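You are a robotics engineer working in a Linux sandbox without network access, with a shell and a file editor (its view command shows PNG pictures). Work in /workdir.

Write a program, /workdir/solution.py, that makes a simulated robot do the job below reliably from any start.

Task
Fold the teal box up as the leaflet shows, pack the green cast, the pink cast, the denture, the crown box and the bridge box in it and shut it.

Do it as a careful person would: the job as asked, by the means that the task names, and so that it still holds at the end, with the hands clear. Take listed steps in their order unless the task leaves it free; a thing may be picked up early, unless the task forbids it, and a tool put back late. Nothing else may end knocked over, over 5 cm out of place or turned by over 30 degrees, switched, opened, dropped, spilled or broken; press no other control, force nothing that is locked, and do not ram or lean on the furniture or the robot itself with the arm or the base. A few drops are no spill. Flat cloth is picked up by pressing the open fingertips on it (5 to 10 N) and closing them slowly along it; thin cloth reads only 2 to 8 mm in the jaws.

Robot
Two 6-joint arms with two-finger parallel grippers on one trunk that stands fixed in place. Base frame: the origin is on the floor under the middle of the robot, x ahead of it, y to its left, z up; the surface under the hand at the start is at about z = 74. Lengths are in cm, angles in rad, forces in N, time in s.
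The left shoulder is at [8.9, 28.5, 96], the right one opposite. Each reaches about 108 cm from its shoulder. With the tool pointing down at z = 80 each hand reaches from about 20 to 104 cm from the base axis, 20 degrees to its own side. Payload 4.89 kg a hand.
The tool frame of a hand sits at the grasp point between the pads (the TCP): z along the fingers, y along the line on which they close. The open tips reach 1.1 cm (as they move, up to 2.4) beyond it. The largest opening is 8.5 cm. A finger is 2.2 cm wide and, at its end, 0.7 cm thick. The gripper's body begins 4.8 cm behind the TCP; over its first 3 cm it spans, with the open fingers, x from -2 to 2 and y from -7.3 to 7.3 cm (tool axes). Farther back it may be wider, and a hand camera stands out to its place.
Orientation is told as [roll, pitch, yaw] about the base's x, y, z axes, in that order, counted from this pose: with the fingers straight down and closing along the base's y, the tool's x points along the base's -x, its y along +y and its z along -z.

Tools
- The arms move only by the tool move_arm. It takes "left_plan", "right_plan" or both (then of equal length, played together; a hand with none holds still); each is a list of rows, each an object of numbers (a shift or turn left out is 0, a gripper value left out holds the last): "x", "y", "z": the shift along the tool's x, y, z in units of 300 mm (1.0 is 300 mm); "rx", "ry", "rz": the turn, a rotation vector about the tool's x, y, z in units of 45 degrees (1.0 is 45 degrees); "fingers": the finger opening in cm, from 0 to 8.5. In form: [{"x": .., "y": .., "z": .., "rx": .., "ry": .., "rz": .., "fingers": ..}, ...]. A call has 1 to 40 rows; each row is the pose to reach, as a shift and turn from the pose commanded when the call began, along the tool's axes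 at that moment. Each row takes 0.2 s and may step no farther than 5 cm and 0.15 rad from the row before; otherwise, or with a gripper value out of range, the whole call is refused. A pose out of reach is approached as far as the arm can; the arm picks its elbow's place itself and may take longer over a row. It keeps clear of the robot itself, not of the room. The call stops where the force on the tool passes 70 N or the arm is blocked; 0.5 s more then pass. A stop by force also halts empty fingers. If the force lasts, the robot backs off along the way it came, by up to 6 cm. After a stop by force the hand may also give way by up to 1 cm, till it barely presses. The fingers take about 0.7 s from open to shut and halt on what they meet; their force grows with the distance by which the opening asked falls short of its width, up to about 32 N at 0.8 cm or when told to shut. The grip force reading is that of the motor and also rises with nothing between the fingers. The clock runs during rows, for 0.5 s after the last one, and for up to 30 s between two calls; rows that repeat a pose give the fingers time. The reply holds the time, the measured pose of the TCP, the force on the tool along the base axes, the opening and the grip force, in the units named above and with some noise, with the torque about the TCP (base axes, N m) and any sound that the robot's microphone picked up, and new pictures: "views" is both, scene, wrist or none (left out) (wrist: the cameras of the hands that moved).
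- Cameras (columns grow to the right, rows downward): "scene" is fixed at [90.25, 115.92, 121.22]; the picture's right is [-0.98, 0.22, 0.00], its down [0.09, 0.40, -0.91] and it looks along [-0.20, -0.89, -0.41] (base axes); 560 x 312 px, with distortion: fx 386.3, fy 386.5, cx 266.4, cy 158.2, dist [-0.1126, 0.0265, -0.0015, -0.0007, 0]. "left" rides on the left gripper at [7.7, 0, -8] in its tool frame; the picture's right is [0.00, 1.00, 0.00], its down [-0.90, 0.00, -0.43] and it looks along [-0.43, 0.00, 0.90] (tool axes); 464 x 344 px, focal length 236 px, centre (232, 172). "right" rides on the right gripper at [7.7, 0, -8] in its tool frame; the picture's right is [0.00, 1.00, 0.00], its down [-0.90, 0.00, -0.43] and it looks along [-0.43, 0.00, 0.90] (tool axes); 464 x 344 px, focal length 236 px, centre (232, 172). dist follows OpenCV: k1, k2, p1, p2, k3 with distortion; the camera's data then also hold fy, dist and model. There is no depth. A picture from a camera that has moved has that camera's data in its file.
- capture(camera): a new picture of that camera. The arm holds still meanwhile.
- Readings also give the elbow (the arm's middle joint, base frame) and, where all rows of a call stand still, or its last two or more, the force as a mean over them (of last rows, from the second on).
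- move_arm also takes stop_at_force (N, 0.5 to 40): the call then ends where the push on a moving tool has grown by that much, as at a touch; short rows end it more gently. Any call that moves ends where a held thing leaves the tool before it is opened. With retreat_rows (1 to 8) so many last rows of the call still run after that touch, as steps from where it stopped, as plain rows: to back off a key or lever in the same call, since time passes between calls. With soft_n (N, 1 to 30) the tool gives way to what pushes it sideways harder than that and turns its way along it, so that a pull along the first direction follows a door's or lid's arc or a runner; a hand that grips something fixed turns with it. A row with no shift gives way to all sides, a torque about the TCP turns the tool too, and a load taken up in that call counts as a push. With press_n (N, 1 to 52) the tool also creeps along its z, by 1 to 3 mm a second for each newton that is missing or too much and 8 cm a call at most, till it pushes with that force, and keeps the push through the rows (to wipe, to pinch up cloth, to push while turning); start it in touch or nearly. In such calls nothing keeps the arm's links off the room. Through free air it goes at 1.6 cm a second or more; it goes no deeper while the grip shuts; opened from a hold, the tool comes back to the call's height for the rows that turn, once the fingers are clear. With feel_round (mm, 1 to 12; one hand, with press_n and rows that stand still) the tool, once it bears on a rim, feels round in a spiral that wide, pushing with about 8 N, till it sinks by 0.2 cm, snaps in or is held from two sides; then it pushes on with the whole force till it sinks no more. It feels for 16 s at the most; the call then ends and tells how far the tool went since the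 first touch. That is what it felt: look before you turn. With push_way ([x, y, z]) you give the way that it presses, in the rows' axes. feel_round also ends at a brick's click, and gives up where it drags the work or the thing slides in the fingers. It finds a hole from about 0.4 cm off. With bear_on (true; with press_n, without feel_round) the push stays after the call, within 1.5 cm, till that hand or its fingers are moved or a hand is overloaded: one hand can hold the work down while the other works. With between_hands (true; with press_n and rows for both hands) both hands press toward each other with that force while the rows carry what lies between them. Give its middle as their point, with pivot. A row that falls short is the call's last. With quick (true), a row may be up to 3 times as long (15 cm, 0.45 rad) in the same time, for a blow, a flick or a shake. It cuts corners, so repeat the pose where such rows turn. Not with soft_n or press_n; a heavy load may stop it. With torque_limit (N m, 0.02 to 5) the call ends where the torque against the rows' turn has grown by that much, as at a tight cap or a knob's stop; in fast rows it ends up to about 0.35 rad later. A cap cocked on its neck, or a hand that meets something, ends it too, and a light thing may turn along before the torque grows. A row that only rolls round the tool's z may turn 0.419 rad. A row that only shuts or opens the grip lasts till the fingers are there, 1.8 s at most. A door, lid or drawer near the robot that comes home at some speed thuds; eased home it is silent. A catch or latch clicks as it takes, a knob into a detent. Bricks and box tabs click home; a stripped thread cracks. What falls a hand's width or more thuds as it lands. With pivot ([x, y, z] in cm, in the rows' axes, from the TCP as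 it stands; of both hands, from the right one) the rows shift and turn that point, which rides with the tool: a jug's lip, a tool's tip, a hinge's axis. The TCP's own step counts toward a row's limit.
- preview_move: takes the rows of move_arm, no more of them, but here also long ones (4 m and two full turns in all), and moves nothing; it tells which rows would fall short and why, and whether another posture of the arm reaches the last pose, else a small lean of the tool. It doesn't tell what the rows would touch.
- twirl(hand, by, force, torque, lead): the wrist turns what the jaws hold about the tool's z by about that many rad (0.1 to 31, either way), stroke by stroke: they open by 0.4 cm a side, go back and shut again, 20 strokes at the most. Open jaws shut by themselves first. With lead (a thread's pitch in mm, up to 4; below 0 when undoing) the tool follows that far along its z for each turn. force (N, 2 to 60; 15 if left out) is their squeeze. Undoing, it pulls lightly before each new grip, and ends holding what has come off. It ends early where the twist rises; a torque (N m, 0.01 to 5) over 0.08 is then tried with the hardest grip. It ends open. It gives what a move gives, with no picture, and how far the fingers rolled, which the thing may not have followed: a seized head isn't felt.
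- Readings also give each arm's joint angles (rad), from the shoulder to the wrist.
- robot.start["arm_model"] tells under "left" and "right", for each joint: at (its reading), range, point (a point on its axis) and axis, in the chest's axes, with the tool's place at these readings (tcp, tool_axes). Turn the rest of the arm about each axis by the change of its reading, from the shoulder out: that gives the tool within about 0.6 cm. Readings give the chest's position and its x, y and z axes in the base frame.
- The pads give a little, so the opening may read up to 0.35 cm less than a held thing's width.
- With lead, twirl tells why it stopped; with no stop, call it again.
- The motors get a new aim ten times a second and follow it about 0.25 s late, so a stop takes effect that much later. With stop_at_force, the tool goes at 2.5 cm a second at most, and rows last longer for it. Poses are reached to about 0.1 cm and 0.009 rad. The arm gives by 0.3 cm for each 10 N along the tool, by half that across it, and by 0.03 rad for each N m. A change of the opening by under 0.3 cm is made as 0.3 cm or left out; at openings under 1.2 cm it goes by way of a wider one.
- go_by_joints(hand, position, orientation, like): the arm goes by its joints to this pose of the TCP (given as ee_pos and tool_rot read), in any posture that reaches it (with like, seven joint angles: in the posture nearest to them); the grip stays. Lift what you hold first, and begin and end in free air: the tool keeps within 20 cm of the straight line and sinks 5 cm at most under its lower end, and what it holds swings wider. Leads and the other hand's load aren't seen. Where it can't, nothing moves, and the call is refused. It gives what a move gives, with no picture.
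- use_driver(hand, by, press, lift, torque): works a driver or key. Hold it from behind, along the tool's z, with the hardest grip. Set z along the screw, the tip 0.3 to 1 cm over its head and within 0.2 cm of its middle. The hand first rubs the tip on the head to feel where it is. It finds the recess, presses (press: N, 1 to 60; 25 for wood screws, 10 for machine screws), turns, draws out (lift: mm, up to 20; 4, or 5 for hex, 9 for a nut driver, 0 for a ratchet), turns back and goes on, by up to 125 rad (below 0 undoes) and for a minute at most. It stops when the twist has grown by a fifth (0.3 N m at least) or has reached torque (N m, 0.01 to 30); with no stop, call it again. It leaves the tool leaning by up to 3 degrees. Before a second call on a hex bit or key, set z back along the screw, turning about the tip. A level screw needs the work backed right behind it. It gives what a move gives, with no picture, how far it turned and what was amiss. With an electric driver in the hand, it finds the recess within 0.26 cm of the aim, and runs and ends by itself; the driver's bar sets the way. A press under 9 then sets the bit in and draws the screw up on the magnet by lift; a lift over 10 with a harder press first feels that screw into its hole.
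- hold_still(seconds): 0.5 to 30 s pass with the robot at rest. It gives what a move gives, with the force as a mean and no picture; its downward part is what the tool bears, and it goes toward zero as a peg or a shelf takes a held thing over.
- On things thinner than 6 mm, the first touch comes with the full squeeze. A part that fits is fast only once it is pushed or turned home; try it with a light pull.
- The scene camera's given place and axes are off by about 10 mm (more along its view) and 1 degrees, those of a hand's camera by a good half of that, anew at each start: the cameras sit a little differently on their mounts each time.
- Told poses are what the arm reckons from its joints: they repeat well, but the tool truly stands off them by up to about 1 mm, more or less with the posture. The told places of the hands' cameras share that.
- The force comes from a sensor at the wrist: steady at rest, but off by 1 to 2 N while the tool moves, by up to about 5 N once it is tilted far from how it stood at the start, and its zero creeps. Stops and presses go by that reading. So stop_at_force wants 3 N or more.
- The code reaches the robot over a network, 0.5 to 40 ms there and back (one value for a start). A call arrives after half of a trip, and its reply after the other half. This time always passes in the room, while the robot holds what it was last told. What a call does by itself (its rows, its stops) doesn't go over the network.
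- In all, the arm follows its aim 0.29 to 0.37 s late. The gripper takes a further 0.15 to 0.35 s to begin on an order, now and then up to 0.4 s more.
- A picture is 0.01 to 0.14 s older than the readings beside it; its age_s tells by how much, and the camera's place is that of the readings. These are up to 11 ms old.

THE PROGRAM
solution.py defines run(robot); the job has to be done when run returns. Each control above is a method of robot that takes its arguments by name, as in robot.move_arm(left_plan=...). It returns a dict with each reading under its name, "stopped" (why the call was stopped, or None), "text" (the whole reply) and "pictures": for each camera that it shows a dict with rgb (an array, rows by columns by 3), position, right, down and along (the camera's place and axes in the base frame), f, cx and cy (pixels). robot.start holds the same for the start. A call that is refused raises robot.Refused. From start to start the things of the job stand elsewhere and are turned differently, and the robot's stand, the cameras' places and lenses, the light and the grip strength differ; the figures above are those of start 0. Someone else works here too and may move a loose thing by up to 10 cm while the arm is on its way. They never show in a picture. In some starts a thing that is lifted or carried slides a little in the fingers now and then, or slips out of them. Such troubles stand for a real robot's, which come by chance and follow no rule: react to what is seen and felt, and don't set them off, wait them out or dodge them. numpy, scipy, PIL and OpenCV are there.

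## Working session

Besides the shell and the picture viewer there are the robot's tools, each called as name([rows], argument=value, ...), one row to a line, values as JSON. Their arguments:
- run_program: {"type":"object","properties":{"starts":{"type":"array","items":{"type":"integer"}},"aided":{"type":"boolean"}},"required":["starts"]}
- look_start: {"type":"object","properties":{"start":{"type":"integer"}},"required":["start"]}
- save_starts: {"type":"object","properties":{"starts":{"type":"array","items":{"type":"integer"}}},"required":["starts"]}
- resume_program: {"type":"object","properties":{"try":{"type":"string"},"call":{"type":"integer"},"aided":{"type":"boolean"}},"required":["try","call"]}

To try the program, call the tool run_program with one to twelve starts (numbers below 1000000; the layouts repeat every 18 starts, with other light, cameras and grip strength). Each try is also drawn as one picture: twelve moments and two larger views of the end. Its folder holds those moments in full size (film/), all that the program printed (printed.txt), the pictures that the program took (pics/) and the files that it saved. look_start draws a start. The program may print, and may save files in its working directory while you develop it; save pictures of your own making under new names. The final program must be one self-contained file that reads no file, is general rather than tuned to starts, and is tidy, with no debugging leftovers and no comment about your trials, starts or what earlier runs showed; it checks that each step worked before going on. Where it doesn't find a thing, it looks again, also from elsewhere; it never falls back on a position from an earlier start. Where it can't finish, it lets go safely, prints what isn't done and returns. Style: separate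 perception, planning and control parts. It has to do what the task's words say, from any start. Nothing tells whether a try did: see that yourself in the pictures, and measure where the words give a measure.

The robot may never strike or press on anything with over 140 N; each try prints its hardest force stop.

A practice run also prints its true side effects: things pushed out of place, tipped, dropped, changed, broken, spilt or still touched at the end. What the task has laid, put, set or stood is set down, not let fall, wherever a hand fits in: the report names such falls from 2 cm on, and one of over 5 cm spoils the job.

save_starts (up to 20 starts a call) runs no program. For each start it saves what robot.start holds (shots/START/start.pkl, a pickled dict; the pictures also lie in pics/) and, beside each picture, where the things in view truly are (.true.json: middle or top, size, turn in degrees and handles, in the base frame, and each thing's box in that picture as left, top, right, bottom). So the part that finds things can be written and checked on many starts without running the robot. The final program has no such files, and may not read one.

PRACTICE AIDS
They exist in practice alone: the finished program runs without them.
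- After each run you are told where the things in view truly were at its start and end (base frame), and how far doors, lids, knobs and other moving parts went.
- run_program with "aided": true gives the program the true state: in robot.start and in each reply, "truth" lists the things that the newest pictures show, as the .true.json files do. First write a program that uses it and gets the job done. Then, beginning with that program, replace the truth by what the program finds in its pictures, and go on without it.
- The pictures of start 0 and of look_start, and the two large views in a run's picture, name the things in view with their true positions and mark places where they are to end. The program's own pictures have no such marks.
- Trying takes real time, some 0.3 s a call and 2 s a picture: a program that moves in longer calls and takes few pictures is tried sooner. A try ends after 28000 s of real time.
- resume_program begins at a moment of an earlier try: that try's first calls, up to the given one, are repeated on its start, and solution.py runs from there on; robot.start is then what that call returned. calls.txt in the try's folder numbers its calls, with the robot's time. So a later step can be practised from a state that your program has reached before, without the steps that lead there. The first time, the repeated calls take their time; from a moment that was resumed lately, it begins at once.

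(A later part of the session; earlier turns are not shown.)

```bash
cd /workdir && ls dev dev/src && cat dev/build.py && cat dev/src/a_geometry.py
```

```text
dev:
aid.py
build.py
chk1.py
chk2.py
chk3.py
chk4.py
e1.py
e2.py
e3.py
e4.py
e5.py
e6.py
e7.py
fold.py
fold2.py
kin.py
layout.py
lib0.py
mg.py
p2.py
p3.py
pack.py
rect.py
src
t1.py
t10.py
t11.py
t2.py
t3.py
t4.py
t5.py
t6.py
t7.py
t8.py
t9.py
tabs.py
zoom.py

dev/src:
a_geometry.py
c_planning.py
d_control.py
"""python3 dev/build.py [tail files...]: concatenates dev/src/*.py (+ tails) into solution.py"""
import sys,glob
parts=[open(f).read().rstrip('\n') for f in sorted(glob.glob('/workdir/dev/src/*.py'))+['/workdir/dev/'+t for t in sys.argv[1:]]]
s='\n\n\n'.join(parts)+'\n'
compile(s,'solution.py','exec')
open('/workdir/solution.py','w').write(s)
print(len(s.splitlines()),'lines')
"""Fold a mailer box from its flat blank, pack five dental things in it and shut it.

Lengths are in cm, forces in N and angles in degrees unless a name says otherwise.
Poses are 4 x 4 matrices.  The box frame lies on the table under the middle of the box's floor,
with x toward its right side, y toward its lid and z up.
"""
import re
from dataclasses import dataclass, field

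import cv2
import numpy as np
from scipy.optimize import least_squares
from scipy.spatial.transform import Rotation

# ======================================================================================
# Geometry
# ======================================================================================

X, Y, Z = np.eye(3)
SIDE = {"left": -1, "right": 1}
OTHER = {"left": "right", "right": "left"}


class Failure(Exception):
    """A step did not work and could not be put right."""


def vec(*values):
    return np.array(values, float)


def unit(v):
    return np.asarray(v, float) / np.linalg.norm(v)


def sin(degrees):
    return np.sin(np.radians(degrees))


def cos(degrees):
    return np.cos(np.radians(degrees))


def wrap(degrees, period=360.0):
    return (degrees + period / 2) % period - period / 2


def heading(degrees):
    return vec(cos(degrees), sin(degrees), 0)


def bearing(v):
    return np.degrees(np.arctan2(v[1], v[0]))


def turn(axis, degrees):
    return Rotation.from_rotvec(unit(axis) * np.radians(degrees)).as_matrix()


def pose(position=(0, 0, 0), rotation=None):
    matrix = np.eye(4)
    matrix[:3, 3] = position
    if rotation is not None:
        matrix[:3, :3] = rotation
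    return matrix


def flat_pose(x, y, z, yaw):
    return pose((x, y, z), turn(Z, yaw))


def yaw_of(matrix):
    return bearing(matrix[:3, 0])


def inverse(matrix):
    return pose(-matrix[:3, :3].T @ matrix[:3, 3], matrix[:3, :3].T)


def apply(matrix, points):
    return np.asarray(points, float) @ matrix[:3, :3].T + matrix[:3, 3]


def shifted(matrix, shift):
    return pose(matrix[:3, 3] + shift, matrix[:3, :3])


def turn_about(point, axis, degrees):
    rotation = turn(axis, degrees)
    return pose(np.asarray(point, float) - rotation @ point, rotation)


def turn_between(a, b):
    """The rotation vector (rad, outer axes) that takes pose a's axes to pose b's."""
    return Rotation.from_matrix(b[:3, :3] @ a[:3, :3].T).as_rotvec()


def blend(a, b, share):
    rotation = Rotation.from_rotvec(turn_between(a, b) * share).as_matrix() @ a[:3, :3]
    return pose(a[:3, 3] + (b[:3, 3] - a[:3, 3]) * share, rotation)


def steps(first, last, size):
    """Values from first to last, both included, at most size apart."""
    return np.linspace(first, last, int(np.ceil(abs(last - first) / size - 1e-9)) + 1)


# ---- The gripper ----

WIDE_OPEN = 8.5
FINGER_HALF_WIDTH = 1.1
PAD_THICKNESS = 0.7


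def tip_reach(gap):
    """How far the fingertips reach beyond the TCP; they swing forward as they close."""
    return np.sqrt(5.75 ** 2 - (gap / 2 - 0.55) ** 2) - 3.3


def tool_axes(camera, lean=0.0, toward=None):
    """Fingers down, the camera on the given side, the wrist leaning toward a level direction."""
    x = unit(camera)
    upright = np.column_stack([x, np.cross(-Z, x), -Z])
    return turn(np.cross(Z, x if toward is None else toward), lean) @ upright


def tool_at(point, axes, local):
    """The tool pose that puts a point given in the tool frame at a place."""
    return pose(np.asarray(point, float) - axes @ np.asarray(local, float), axes)


def tips_at(point, axes, gap):
    return tool_at(point, axes, (0, 0, tip_reach(gap)))


def tips_against(point, normal, axes, gap):
    """The tool pose in which the fingertips just touch a plane, their middle facing the point."""
    corners = np.array([(x * FINGER_HALF_WIDTH, y * (gap / 2 + back), -rise)
                        for x in (-1, 1) for y in (-1, 1)
                        for back, rise in ((PAD_THICKNESS, 0.0), (1.2, 0.7))])
    stand_off = np.max(-(corners @ axes.T) @ normal)
    return tips_at(np.asarray(point, float) + stand_off * normal, axes, gap)


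# ---- The box ----

CARD = 0.3
SPRING_BACK = 16.5


@dataclass(frozen=True)
class Panel:
    """A piece of the blank: its outline and its crease, as they lie in the flat blank."""
    parent: str
    crease: tuple
    outward: tuple
    outline: tuple


def make_panels():
    def both_halves(half):
        return tuple(half) + tuple((-x, y) for x, y in reversed(half))

    panels = {
        "floor": Panel("", (0, 0), (0, 0), both_halves([(9.65, -8.15), (9.65, 8.15)])),
        "front wall": Panel("floor", (0, -8.15), (0, -1),
                            both_halves([(9.75, -13.7), (9.75, -8.15)])),
        "wall top": Panel("front wall", (0, -13.7), (0, -1),
                          both_halves([(9.3, -14.35), (9.3, -13.7)])),
        "inner wall": Panel("wall top", (0, -14.35), (0, -1), both_halves(
            [(3.6, -19.5), (3.9, -19.8), (6.8, -19.8), (7.1, -19.5), (9.0, -19.5), (9.3, -14.35)])),
        "back wall": Panel("floor", (0, 8.15), (0, 1), both_halves([(9.55, 8.15), (9.55, 13.65)])),
        "lid": Panel("back wall", (0, 13.65), (0, 1), both_halves([(9.2, 13.65), (9.2, 28.85)])),
        "flap": Panel("lid", (0, 28.85), (0, 1), both_halves([(8.65, 28.85), (7.45, 33.4)])),
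    }
    for name, s in SIDE.items():
        def mirrored(points):
            return tuple((s * x, y) for x, y in points)

        panels[f"{name} side"] = Panel("floor", (s * 9.65, 0), (s, 0), mirrored(
            [(9.65, -8.0), (15.05, -8.0), (15.05, 8.0), (9.65, 8.0)]))
        for end, e in (("front", -1), ("back", 1)):
            panels[f"{name} {end} ear"] = Panel(f"{name} side", (s * 12.4, e * 7.85), (0, e), mirrored(
                [(9.95, e * 7.85), (14.85, e * 7.85), (14.85, e * 11.8), (13.85, e * 13.75),
                 (9.95, e * 13.75)]))
        panels[f"{name} wing"] = Panel("lid", (s * 9.2, 21.3), (s, 0), mirrored(
            [(9.2, 14.25), (9.9, 14.4), (10.9, 15.05), (11.9, 16.15), (12.8, 17.7), (13.65, 19.5),
             (13.65, 26.5), (9.2, 28.25)]))
    return panels


PANELS = make_panels()


def panel_pose(name, angles):
    """Where a panel's points of the flat blank go when the creases stand at these angles."""
    panel = PANELS[name]
    if not panel.parent:
        return np.eye(4)
    fold = turn_about(vec(*panel.crease, CARD / 2), np.cross(vec(*panel.outward, 0), Z),
                      angles.get(name, 0.0))
    return panel_pose(panel.parent, angles) @ fold
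```

```bash
cd /workdir && cat dev/src/c_planning.py dev/src/d_control.py
```

```text
# ======================================================================================
# Planning: ways of the hands, as lists of (tool pose in the box frame, finger gap)
# ======================================================================================

@dataclass(frozen=True)
class Edge:
    """A free edge of the flat blank at which a panel is picked up."""
    middle: tuple
    outward: tuple
    gap: float
    lift: float


def edge_pose(edge, first, second, lean=0.0):
    """Both fingertips beside an edge, each given as (way in past the edge, height)."""
    outward = vec(*edge.outward, 0)
    along = np.cross(-Z, outward)
    half = edge.gap / 2 + PAD_THICKNESS / 2
    a, b = (vec(*edge.middle, height) - inward * outward + s * half * along
            for s, (inward, height) in ((1, first), (-1, second)))
    y = unit(a - b)
    z = tool_axes(outward, lean)[:, 2]
    z = unit(z - y * (z @ y))
    axes = np.column_stack([np.cross(y, z), y, z])
    return tool_at((a + b) / 2, axes, (-FINGER_HALF_WIDTH, 0, tip_reach(edge.gap))), edge.gap


def carry_panel(name, edge, angles, lean, overlap):
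    """The fingers' sides bear a panel's edge; once it is steep, their tips push its outer face."""
    placed = panel_pose(name, angles)
    outward = vec(*edge.outward, 0)
    axes = tool_axes(outward, lean)
    corner = apply(placed, vec(*edge.middle, 0))
    down_the_face, normal = placed[:3, :3] @ -outward, placed[:3, :3] @ -Z
    if axes[:, 2] @ normal > 0 and normal[2] < 0:
        tip = corner + overlap * axes[:, 2]
    else:
        tip = corner + overlap * down_the_face
    return tool_at(tip, axes, (-FINGER_HALF_WIDTH, 0, tip_reach(edge.gap))), edge.gap


def side_edge(hand):
    return Edge((SIDE[hand] * 15.05, 0.0), (SIDE[hand], 0), WIDE_OPEN, 0.6)


FRONT_EDGE = Edge((0.0, -19.5), (0, -1), 5.0, 0.9)
WING_EDGE = Edge((-13.65, 23.0), (-1, 0), 4.6, 0.9)
SCOOP_LEAN = 30.0


def plan_hold(hand, x, y, lean=0.0, toward=None, gap=WIDE_OPEN):
    """The fingertips on the box's floor."""
    axes = tool_axes(SIDE[hand] * X, lean, toward)
    return tips_against(vec(x, y, CARD), Z, axes, gap), gap


def plan_scoop(edge, bite):
    """One fingertip lifts the edge a little by friction; the other one gets under it."""
    clear = bite - 0.5
    return [edge_pose(edge, (bite + 0.02, edge.lift / 2), (clear, 0.0)),
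            edge_pose(edge, (bite + 0.05, edge.lift), (clear, 0.0)),
            edge_pose(edge, (bite + 0.05, edge.lift), (clear, 0.0)),
            edge_pose(edge, (bite + 0.05, edge.lift), (bite + 0.05, 0.0)),
            edge_pose(edge, (bite + 0.05, edge.lift), (bite + 0.05, 0.0)),
            edge_pose(edge, (clear, edge.lift), (bite + 0.05, 0.0)),
            edge_pose(edge, (clear, 0.6), (bite + 0.15, 0.6), SCOOP_LEAN / 2),
            edge_pose(edge, (bite, 1.15), (bite + 0.35, 1.15), SCOOP_LEAN)]


def push_panel(name, angles, point, axes, gap):
    """The fingertips against the outer face of a panel, at a point given in the flat blank."""
    placed = panel_pose(name, angles)
    return tips_against(apply(placed, vec(*point, 0)), placed[:3, :3] @ -Z, axes, gap), gap


def plan_side(hand, first, last):
    name, edge, s = f"{hand} side", side_edge(hand), SIDE[hand]
    way = []
    for angle in steps(first, last, 8):
        if angle < 100:
            overlap = np.interp(angle, (20, 50, 100), (0.7, 1.1, 0.8))
            way.append(carry_panel(name, edge, {name: angle}, SCOOP_LEAN, overlap))
        else:
            axes = tool_axes(s * X, np.interp(angle, (100, 150), (SCOOP_LEAN, 5)))
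            way.append(push_panel(name, {name: angle}, (s * 13.9, 0), axes, edge.gap))
    return way


def plan_ear(hand, end, first, last, side_angle):
    """The shut fingers push an ear round its upright crease."""
    s, e = SIDE[hand], -1 if end == "front" else 1
    name = f"{hand} {end} ear"
    axes = tool_axes(s * X, 10, unit(vec(s, e, 0)))
    way = []
    for angle in steps(first, last, 10):
        side = side_angle + np.interp(angle, (-5, 10, 70, 130), (0, 0, 0, -2))
        way.append(push_panel(name, {f"{hand} side": side, name: angle}, (s * 11.7, e * 11.7), axes, 0.0))
    return way


def front_angles(total):
    """How the three creases of the front share a turn of the inner wall that is pushed at its end.

    While the inner wall presses the ears down, the front wall is drawn out a little, so that
    the sides can come upright behind it.
    """
    marks = (0, 35, 102, 117, 150, 172, 190, 210, 240, 255, 270)
    wall = np.interp(total, marks, (0, 15, 90, 90, 90, 89, 89, 90, 90, 90, 90))
    top = np.interp(total, marks, (0, 10, 6, 14, 46, 69, 86, 96, 96, 94, 90))
    return {"front wall": wall, "wall top": top, "inner wall": total - wall - top}


def plan_front(first, last):
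    """The fingers raise the front wall by the inner wall's edge and roll the inner wall over."""
    way, gap = [], FRONT_EDGE.gap
    for total in steps(first, last, 6):
        angles = front_angles(total)
        axes = tool_axes(-Y, np.interp(total, (105, 140, 200, 265), (SCOOP_LEAN, 40, 0, -14)))
        if total < 100:
            overlap = np.interp(total, (20, 60, 100), (1.0, 1.6, 1.0))
            way.append(carry_panel("inner wall", FRONT_EDGE, angles, SCOOP_LEAN, overlap))
        elif total < 140:
            way.append(push_panel("inner wall", angles, (0, -18.05), axes, gap))
        else:
            reach = np.interp(total, (190, 238, 270), (16.95, 18.4, 18.2))
            point = apply(panel_pose("inner wall", angles), vec(0, -reach, 0))
            way.append((tool_at(point, axes, (FINGER_HALF_WIDTH, 0, tip_reach(gap))), gap))
    return way


def plan_roll(first, last):
    """One finger rolls the inner wall over while the other one backs the front wall."""
    way = []
    for total in steps(first, last, 5):
        placed = panel_pose("inner wall", front_angles(total))
        reach = np.interp(total, (100, 150, 185, 215, 245), (18.5, 17.9, 17.6, 18.1, 18.9))
        point, normal = apply(placed, vec(0, -reach, 0)), placed[:3, :3] @ -Z
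        axes = tool_axes(X, np.interp(total, (120, 180), (SCOOP_LEAN, 0)), -Y)
        inward = -axes[:, 1]
        corners = [-0.35 * inward, 0.35 * inward, 0.95 * inward - 0.65 * axes[:, 2]]
        tip = point + normal * max(-corner @ normal for corner in corners) - 0.35 * inward
        gap = 5.0 if total < 205 else tip[1] + np.interp(total, (205, 235), (9.4, 8.4))
        way.append((tool_at(tip, axes, (0, -gap / 2, tip_reach(gap))), gap))
    return way


def plan_slide(start, goal):
    """Poses of the blank while pressing fingers slide it.

    The fingers can turn it only while it glides, so a short way is drawn out by small circles.
    """
    straight = np.linalg.norm((goal - start)[:2, 3])
    needed = 50 * np.linalg.norm(turn_between(start, goal))
    circles = int(np.ceil(needed / 15)) if needed > straight else 0
    shares = np.linspace(0, 1, max(12 * circles, int(straight / 1.5) + 1) + 1)[1:]
    radius = min(2.5, needed / 6) * np.minimum(1, np.minimum(shares, 1 - shares) * 3 * circles)
    return [shifted(blend(start, goal, share), r * heading(360 * circles * share))
            for share, r in zip(shares, radius)]
# ======================================================================================
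# Control
# ======================================================================================

TOOL_DOWN = np.diag([-1.0, 1.0, -1.0])
FAST, SLOW, GENTLE = 4.5, 1.5, 0.6
MOST_ROWS = 40


class Hands:
    """Moves the two hands through absolute waypoints: (pose, finger gap), either may be None."""

    def __init__(self, robot):
        self.robot = robot
        self.reply = robot.start
        self.aim = {hand: self.where(hand) for hand in SIDE}
        self.gap = {hand: min(self.opening(hand), WIDE_OPEN) for hand in SIDE}

    def where(self, hand):
        rotation = Rotation.from_euler("xyz", self.reply[f"{hand}_tool_rot"]).as_matrix()
        return pose(self.reply[f"{hand}_ee_pos"], rotation @ TOOL_DOWN)

    def force(self, hand):
        return np.array(self.reply[f"{hand}_force"], float)

    def opening(self, hand):
        return float(self.reply[f"{hand}_finger_gap"])

    def joints(self, hand):
        return np.array(self.reply[f"{hand}_joint angles"], float)

    def _sample(self, ways, step):
        """Cuts the hands' ways into rows that reach their n-th waypoints together."""
        rows = {hand: [] for hand in ways}
        now = {hand: (self.aim[hand], self.gap[hand]) for hand in ways}
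        turn_step = min(0.14, 0.14 * step)
        for index in range(max(len(way) for way in ways.values())):
            goals, count = {}, 1
            for hand, way in ways.items():
                goal, gap = way[min(index, len(way) - 1)]
                goal = now[hand][0] if goal is None else goal
                goals[hand] = (goal, now[hand][1] if gap is None else gap)
                count = max(count, np.linalg.norm((goal - now[hand][0])[:3, 3]) / step,
                            np.linalg.norm(turn_between(now[hand][0], goal)) / turn_step)
            count = int(np.ceil(count - 1e-6))
            for hand, (goal, gap) in goals.items():
                rows[hand] += [(blend(now[hand][0], goal, k / count), gap) for k in range(1, count + 1)]
            now = goals
        return rows

    def _plan(self, hand, rows):
        plan = []
        for goal, gap in rows:
            change = inverse(self.aim[hand]) @ goal
            values = [*change[:3, 3] / 30, *turn_between(np.eye(4), change) / (np.pi / 4), gap]
            plan.append(dict(zip(("x", "y", "z", "rx", "ry", "rz", "fingers"), map(float, values))))
        return plan

    def _call(self, rows, **options):
        plans = {f"{hand}_plan": self._plan(hand, part) for hand, part in rows.items()}
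        self.reply = self.robot.move_arm(**plans, **options)
        for hand, part in rows.items():
            self.aim[hand], self.gap[hand] = part[-1]

    def _settle(self, hand, free):
        """Keeps the record of the commanded pose true; tells whether the hand arrived."""
        actual = self.where(hand)
        off = np.linalg.norm((actual - self.aim[hand])[:3, 3])
        askew = np.linalg.norm(turn_between(actual, self.aim[hand]))
        arrived = off < 2.0 and askew < 0.08 and not self.reply["stopped"]
        if not arrived:
            self.aim[hand] = actual
        elif free:
            self.aim[hand] = blend(self.aim[hand], actual, 1.0 if off > 0.15 or askew > 0.012 else 0.3)
        return arrived

    def follow(self, ways, step=FAST, free=True, carrying=False, **options):
        """Runs the ways of one or both hands; tells whether they got to their ends."""
        rows = self._sample(ways, step)
        while all(rows.values()):
            self._call({hand: part[:MOST_ROWS] for hand, part in rows.items()}, **options)
            parted = re.search(r"row (\d+).*left the tool", self.reply["stopped"] or "")
            last = all(len(part) <= MOST_ROWS for part in rows.values())
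            arrived = all([self._settle(hand, free and last) for hand in rows])
            if parted and not carrying:
                done = int(parted.group(1)) - 1
                rows = self._sample({hand: part[done:] for hand, part in rows.items()}, step)
            elif arrived:
                rows = {hand: part[MOST_ROWS:] for hand, part in rows.items()}
            else:
                return False
        return True

    def move(self, hand, way, step=FAST, free=True, **options):
        if not self.follow({hand: way}, step, free, **options):
            raise Failure(f"the {hand} hand did not get through ({self.reply['stopped']})")

    def move_both(self, ways, step=FAST):
        if not self.follow(ways, step):
            raise Failure(f"the hands did not get through ({self.reply['stopped']})")

    def set_gap(self, hand, gap, free=True):
        self.move(hand, [(None, gap)] * 4, free=free)

    def press(self, hand, newtons, way=((None, None),) * 5, step=SLOW, **options):
        """Presses straight down with a set force while the hand follows a way."""
        rows = self._sample({hand: list(way)}, step)[hand]
        for first in range(0, len(rows), MOST_ROWS):
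            part = rows[first:first + MOST_ROWS]
            sunk = self.aim[hand][2, 3] - part[0][0][2, 3] if first else 0.0
            part = [(shifted(goal, sunk * Z), gap) for goal, gap in part]
            down = self.aim[hand][:3, :3].T @ -Z
            self._call({hand: part}, press_n=newtons, push_way=[float(v) for v in down], **options)
            if self.reply["stopped"]:
                self.aim[hand] = self.where(hand)
                raise Failure(f"the {hand} hand could not press ({self.reply['stopped']})")
            self.aim[hand] = shifted(self.aim[hand], Z * (
                self.where(hand)[2, 3] - 0.03 * newtons - self.aim[hand][2, 3]))

    def picture(self, camera):
        return self.robot.capture(camera=camera)["pictures"][camera]
```

```bash
cd /workdir/dev && for f in aid.py fold.py t7.py p2.py fold2.py; do echo "#### $f"; cat $f; done
```

```text
#### aid.py
# ---- dev aids ----
import pickle
np.set_printoptions(suppress=True,linewidth=220,precision=2)
SH={'left side':'LS','right side':'RS','left front ear':'LFE','right front ear':'RFE','left back ear':'LBE','right back ear':'RBE','front wall':'FW','wall top':'WT','inner wall':'IW','back wall':'BW','lid':'LID','flap':'FLAP','left wing':'LW','right wing':'RW'}
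def tname(n): return 'teal box '+{'flap':'lid flap','left wing':'left lid wing','right wing':'right lid wing'}.get(n,n)
def things(r):
    t=r.get('truth') or []
    if isinstance(t,dict): t=t.get('things',t)
    return {x['name']:x for x in t}
class Counted:
    def __init__(s,robot,n=0): s.r=robot; s.n=n; s.start=robot.start; s.Refused=robot.Refused; s.last=robot.start; s.ang={}
    def __getattr__(s,k):
        f=getattr(s.r,k)
        def g(**a):
            r=f(**a); s.n+=1
            if k!='preview_move':
                s.last=r; T=things(r)
                s.ang.update({n:T[tname(n)]['now'] for n in SH if tname(n) in T})
                if r.get('heard'): print('   HEARD',s.n,r['heard'])
                if r.get('stopped'): print('   STOPPED',s.n,r['stopped'])
            return r
        return g
def true_box(r):
    T=things(r); b=T['teal box']; ang={n:T[tname(n)]['now'] for n in SH if tname(n) in T}
    P=[((0,0,.15),b['centre'])]
    for n in ang:
        p=PANELS[n]; q=p.parent; ok=True
        while q!='floor':
            ok&=q in ang; q=PANELS[q].parent
        if ok and 'wing' not in n: P.append((apply(panel_pose(p.parent,ang),vec(*p.crease,.15)),T[tname(n)]['pivot']))
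    A=np.array([a for a,_ in P],float); B=np.array([a for _,a in P],float)
    s=least_squares(lambda v:np.r_[(apply(flat_pose(v[0],v[1],74,v[2]),A)-B)[:,:2].ravel(),.1*wrap(v[2]-b['yaw'])],[*b['centre'][:2],b['yaw']])
    return flat_pose(s.x[0],s.x[1],74,s.x[2])
def rep(H,box,tag,hands=('left','right'),names=None):
    r=H.robot.last; T=things(r); o=f"[{H.robot.n}] {tag} t={H.reply.get('time_s',0):.0f}"
    if 'teal box' in T:
        d=inverse(box)@true_box(r); o+=f" box {d[0,3]:.2f},{d[1,3]:.2f},{yaw_of(d):.1f} z{T['teal box']['centre'][2]} tl{T['teal box']['tilt']}"
    for h in hands:
        t=apply(inverse(box)@H.where(h),(0,0,tip_reach(min(8.5,H.opening(h)))))
        o+=f" |{h[0]} {np.round(t,2)} F{np.round(box[:3,:3].T@H.force(h),1)} M{np.round(box[:3,:3].T@np.array(H.reply[h+'_moment'])*100)} g{H.opening(h):.2f}"
    o+=' | '+' '.join(f"{SH[n]}={T[tname(n)]['now']:.0f}" for n in (names or SH) if tname(n) in T and (names or abs(T[tname(n)]['now'])>.6))
    print(o)
def placed(box,way): return [(None if p is None else box@p,g) for p,g in way]
def raised(w,dz): return (shifted(w[0],dz*Z),w[1])
#### fold.py
def out_dir(box,edge): return box[:3,:3]@vec(*edge.outward,0)
def hold(H,box,hand,w,others=None,N=30):
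    ways={hand:placed(box,[raised(w,10),raised(w,1),raised(w,.1)])}
    ways.update(others or {})
    H.move_both(ways); H.press(hand,N,bear_on=True)
def scoop(H,box,hand,edge,names):
    H.move(hand,placed(box,[edge_pose(edge,(-.5,0),(-1.,0))]*3),free=False); rest=H.force(hand); rep(H,box,'beside',[hand],names)
    bite=.2
    for k in range(5):
        H.move(hand,placed(box,[edge_pose(edge,(bite,0),(bite-.5,0))]*3),free=False)
        push=(H.force(hand)-rest)@out_dir(box,edge); rep(H,box,f'bite {bite:.2f} push {push:.1f}',[hand],names)
        if push>1.5: bite+=(6-push)/20; break
        bite+=.25
    W=placed(box,plan_scoop(edge,bite))
    H.move(hand,W[:3],free=False); rep(H,box,'A up',[hand],names)
    H.move(hand,W[3:6],free=False); rep(H,box,'B in',[hand],names)
    H.move(hand,W[6:],free=False); rep(H,box,'lean',[hand],names)
def chunks(H,box,hand,W,n,tag,names,step=SLOW):
    for i in range(0,len(W),n):
        H.move(hand,placed(box,W[i:i+n]),step,free=False); rep(H,box,f'{tag}{i}',[hand],names)
def up(H,hand,dz=10): H.move(hand,[(shifted(H.aim[hand],dz*Z),None)])
def see(H,tag,ref=None):
    H.picture('scene'); b=true_box(H.robot.last); rep(H,b if ref is None else ref,tag,[]); return b
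def wait(H,s): H.reply=H.robot.hold_still(seconds=s)
def both_up(H,first,dz=10):
    up(H,first,3); H.move_both({k:[(shifted(H.aim[k],(dz-3*(k==first))*Z),None)] for k in SIDE})
def do_side(H,box,h):
    o=OTHER[h]; e=side_edge(h); N=[h+' side',h+' front ear']
    w=edge_pose(e,(-.6,0),(-1.1,0))
    H.move(h,placed(box,[raised(w,12)]))
    hold(H,box,o,plan_hold(o,SIDE[o]*4,0,12),{h:placed(box,[raised(w,12),raised(w,1)])})
    scoop(H,box,h,e,N)
    H.move(h,placed(box,plan_side(h,20,160)),free=False); wait(H,6); rep(H,box,'top',[h],N)
    H.move(h,placed(box,plan_side(h,152,72)),free=False); rep(H,box,'back',[h],N)
    both_up(H,h)
def do_ear(H,box,h,end,top=150,sa=90):
    o=OTHER[h]; N=[h+' side',f'{h} {end} ear']
    W=plan_ear(h,end,-60,top,sa)
    H.move(h,placed(box,[raised(W[0],12)]))
    hold(H,box,o,plan_hold(o,SIDE[o]*4,2.5 if end=='front' else -2,10),{h:placed(box,[raised(W[0],12),W[0]])},15)
    chunks(H,box,h,W[1:],6,'ear',N); wait(H,5)
    H.move(h,placed(box,W[-2:11:-1]),free=False); rep(H,box,'back',[h],N)
    both_up(H,h)


NF=['left side','right side','left front ear','right front ear','front wall','wall top','inner wall']


def do_front(H,box):
    h,o='right','left'; e=FRONT_EDGE; N=NF
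    w=edge_pose(e,(-.6,0),(-1.1,0))
    H.move(h,placed(box,[raised(w,14)]))
    hold(H,box,o,plan_hold(o,-3.5,5.5,25,unit([-1,1,0]),0),{h:placed(box,[raised(w,14),raised(w,1)])})
    scoop(H,box,h,e,N[-3:])
    H.move(h,placed(box,plan_front(16,99)),SLOW,free=False); wait(H,2); rep(H,box,'raised',[h],N)
    H.move(h,placed(box,plan_front(94,40)),SLOW,free=False); rep(H,box,'back',[h],N)
def do_roll(H,box,n=2):
    h='right'; N=NF
    W=plan_roll(40,250); A=steps(40,250,5)
    H.move(h,[(shifted(H.aim[h],box[:3,:3]@vec(0,-3,0)),None)]+placed(box,[(shifted(W[0][0],vec(0,-3,0)),5),W[0]]))
    H.move(h,placed(box,W[1:21]),SLOW,free=False); rep(H,box,'roll',[h],N)
    for i in range(21,len(W),n):
        H.move(h,placed(box,W[i:i+n]),SLOW,free=False); rep(H,box,f'{A[i:i+n][-1]:.0f}',[h],N)
        if np.linalg.norm(H.force(h))>25: return
    for g in(2.4,1.9,1.4,0):
        H.move(h,placed(box,[(tips_at(vec(0,-8.35+max(g,.95)/2,1.3),tool_axes(X),g),g)]*3),free=False); rep(H,box,f'pinch {g} {H.reply["right_grasp_force"]}',[h],N)
    wait(H,3); rep(H,box,f'pinched',[h],N)
    H.set_gap(h,3,False); rep(H,box,'open',[h],N)
#### t7.py
def run(robot):
    robot=Counted(robot,116); H=Hands(robot); h='right'; N=NF[-3:]
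    box=see(H,'start')
    H.gap[h]=2.6
    def P(g,y,z,x=0): return (tips_at(vec(x,y,z),tool_axes(X),max(g,1)),g)
    H.move(h,placed(box,[P(3.0,-6.85,1.7),P(3.0,-6.85,.65),P(3.0,-6.85,.65)]),free=False); rep(H,box,'low',[h],N)
    for g in(1.9,0):
        H.move(h,placed(box,[P(g,-8.35+max(g,.95)/2,.6)]*3),free=False); rep(H,box,f'pinch {g} {H.reply["right_grasp_force"]}',[h],N)
    wait(H,1); rep(H,box,f'pinched {H.reply["right_grasp_force"]}',[h],N)
    H.set_gap(h,3,False); rep(H,box,'open',[h],N)
    H.move(h,placed(box,[P(3,-7.85,7.5),P(0,-7.7,7.5),P(0,-7.7,7.5),P(0,-7.7,7.5),P(0,-7.7,6.2)])); rep(H,box,'above',[h],N)
    for f in(8,15,25,35):
        H.press(h,f); rep(H,box,f'press {f}',[h],N)
    wait(H,4); rep(H,box,f'wait',[h],N)
    both_up(H,'right'); see(H,'end',box); wait(H,10);see(H,'end',box); print(things(robot.last)['teal box inner wall'],things(robot.last)['teal box'])
#### p2.py
def plan_wing_scoop(bite):
    """As plan_scoop, but the front finger stays clear: it is to end up over the wing."""
    edge, clear = WING_EDGE, bite - 0.5
    lifted, under = (bite + 0.05, edge.lift), (bite + 0.05, 0.0)
    return [edge_pose(edge, (clear, 0.0), (bite + 0.02, edge.lift / 2)),
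            edge_pose(edge, (clear, 0.0), lifted), edge_pose(edge, (clear, 0.0), lifted),
            edge_pose(edge, under, lifted), edge_pose(edge, under, lifted),
            edge_pose(edge, under, (clear, edge.lift)),
            edge_pose(edge, (bite + 0.15, 0.6), (clear - 0.2, 1.0), SCOOP_LEAN / 2),
            edge_pose(edge, (bite + 0.35, 1.15), (clear - 0.4, 1.3), SCOOP_LEAN)]


def plan_raise_lid(first, last):
    way, gap = [], WING_EDGE.gap
    for angle in steps(first, last, 6):
        edge = apply(panel_pose("left wing", {"back wall": angle}), vec(-13.65, 25.0, 0))
        axes = turn(Z, np.interp(angle, (25, 50), (-14, 0))) @ tool_axes(-X, SCOOP_LEAN)
        overlap = np.interp(angle, (6, 25, 60), (0.9, 1.8, 2.8))
        way.append((tool_at(edge, axes, (-FINGER_HALF_WIDTH, gap / 2, tip_reach(gap) - overlap)), gap))
    return way


def pinch_panel(name, angles, tip, slant, camera, gap):
    """The fingers astride a panel, from the flap's end, their tips at a point of the flat blank."""
    z = -turn(Z, -slant) @ Y
    x = camera * np.cross(-z, Z)
    return panel_pose(name, angles) @ tips_at(vec(*tip, CARD / 2), np.column_stack([x, np.cross(z, x), z]), CARD), gap


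UPRIGHT = {"back wall": 86, "lid": 4}


def pinch_wing(hand, angle, gap=0.0, lid=UPRIGHT):
    s = SIDE[hand]
    return pinch_panel(f"{hand} wing", {**lid, f"{hand} wing": angle}, (s * 11.6, 23.3), s * 25, s, gap)


def pinch_flap(angles, gap=0.0):
    return pinch_panel("flap", angles, (3.0, 29.7), 10, 1, gap)


def flap_angles(a):
    return {"flap": a, "back wall": np.interp(a, (0, 45), (86, 42)), "lid": np.interp(a, (0, 45), (4, 8))}


def plan_flap(first, last):
    return [pinch_flap(flap_angles(a)) for a in steps(first, last, 8)]
#### fold2.py
NL=['back wall','lid','left wing','right wing','flap','left back ear']
def do_lid(H,box):
    h='left'; e=WING_EDGE; N=NL
    w=edge_pose(e,(-1.1,0),(-.6,0))
    H.move(h,placed(box,[raised(w,14)]))
    hold(H,box,'right',plan_hold('right',3.5,-.5,18,gap=6),{h:placed(box,[raised(w,14),raised(w,1)])})
    H.move(h,placed(box,[edge_pose(e,(-1.,0),(-.5,0))]*3),free=False); rest=H.force(h); bite=.2
    for k in range(5):
        H.move(h,placed(box,[edge_pose(e,(bite-.5,0),(bite,0))]*3),free=False)
        push=(H.force(h)-rest)@out_dir(box,e); rep(H,box,f'bite {bite:.2f} push {push:.1f}',[h],N)
        if push>1.5: bite+=(6-push)/20; break
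        bite+=.25
    W=plan_wing_scoop(bite)
    chunks(H,box,h,W,3,'scoop',N)
    chunks(H,box,h,plan_raise_lid(8,92),3,'raise',N)
    H.move(h,placed(box,[pinch_wing(h,0,4.6),pinch_wing(h,0,4.6)]+[pinch_wing(h,0,0)]*4),SLOW,free=False); rep(H,box,'pinch',[h],N)
def do_twist(H,box,h,top=120):
    chunks(H,box,h,[pinch_wing(h,a) for a in steps(10,top,10)],2,'twist',NL)
    H.move(h,placed(box,[pinch_wing(h,a) for a in steps(top,50,10)]),free=False); rep(H,box,'back',[h],NL)

def back_off(w,d): return (w[0]@pose((0,0,-d)),w[1])
def do_right_wing(H,box):
    h='right'; w=pinch_wing(h,0,4.0); hw=plan_hold('right',3.5,-.5,18,gap=6)
    up(H,h,4)
    H.move(h,placed(box,[raised(hw,8),(shifted(hw[0],vec(10,-2,18)),4),(shifted(back_off(w,8)[0],vec(3,0,0)),4),back_off(w,6),w])); rep(H,box,'at wing',['left',h],NL)
    H.move(h,[(None,0)]*4,free=False); rep(H,box,'pinch',['left',h],NL)
    do_twist(H,box,h,105)
    w=pinch_wing(h,50,3.0)
    H.move(h,placed(box,[w]*3+[back_off(w,9)]),free=False); rep(H,box,'off',['left',h],NL)
def do_flap(H,box):
    h='right'; w=pinch_flap(UPRIGHT,4.0)
    H.move(h,placed(box,[(shifted(back_off(w,8)[0],vec(6,0,0)),4),back_off(w,7),w]),free=False); H.move(h,[(None,0)]*4,free=False); rep(H,box,'flap pinch',['left',h],NL)
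    w=pinch_wing('left',50,3.0); hw=plan_hold('left',-3.5,-.5,25,gap=6)
    H.move('left',placed(box,[w]*3+[back_off(w,8),(shifted(hw[0],vec(-10,-2,20)),6)]),free=False); rep(H,box,'left off',['left',h],NL)
    hold(H,box,'left',hw,N=25)
    chunks(H,box,h,plan_flap(0,105),2,'flap',NL)
    H.move(h,placed(box,plan_flap(100,50)),free=False); rep(H,box,'back',[h],NL)
    w=pinch_flap(flap_angles(50),3.0)
    H.move(h,placed(box,[w]*3+[back_off(w,8)]),free=False); rep(H,box,'off',[h],NL)
    up(H,'left',4); H.move('left',placed(box,[raised(hw,8),(shifted(hw[0],vec(-10,-2,20)),6)]))
```

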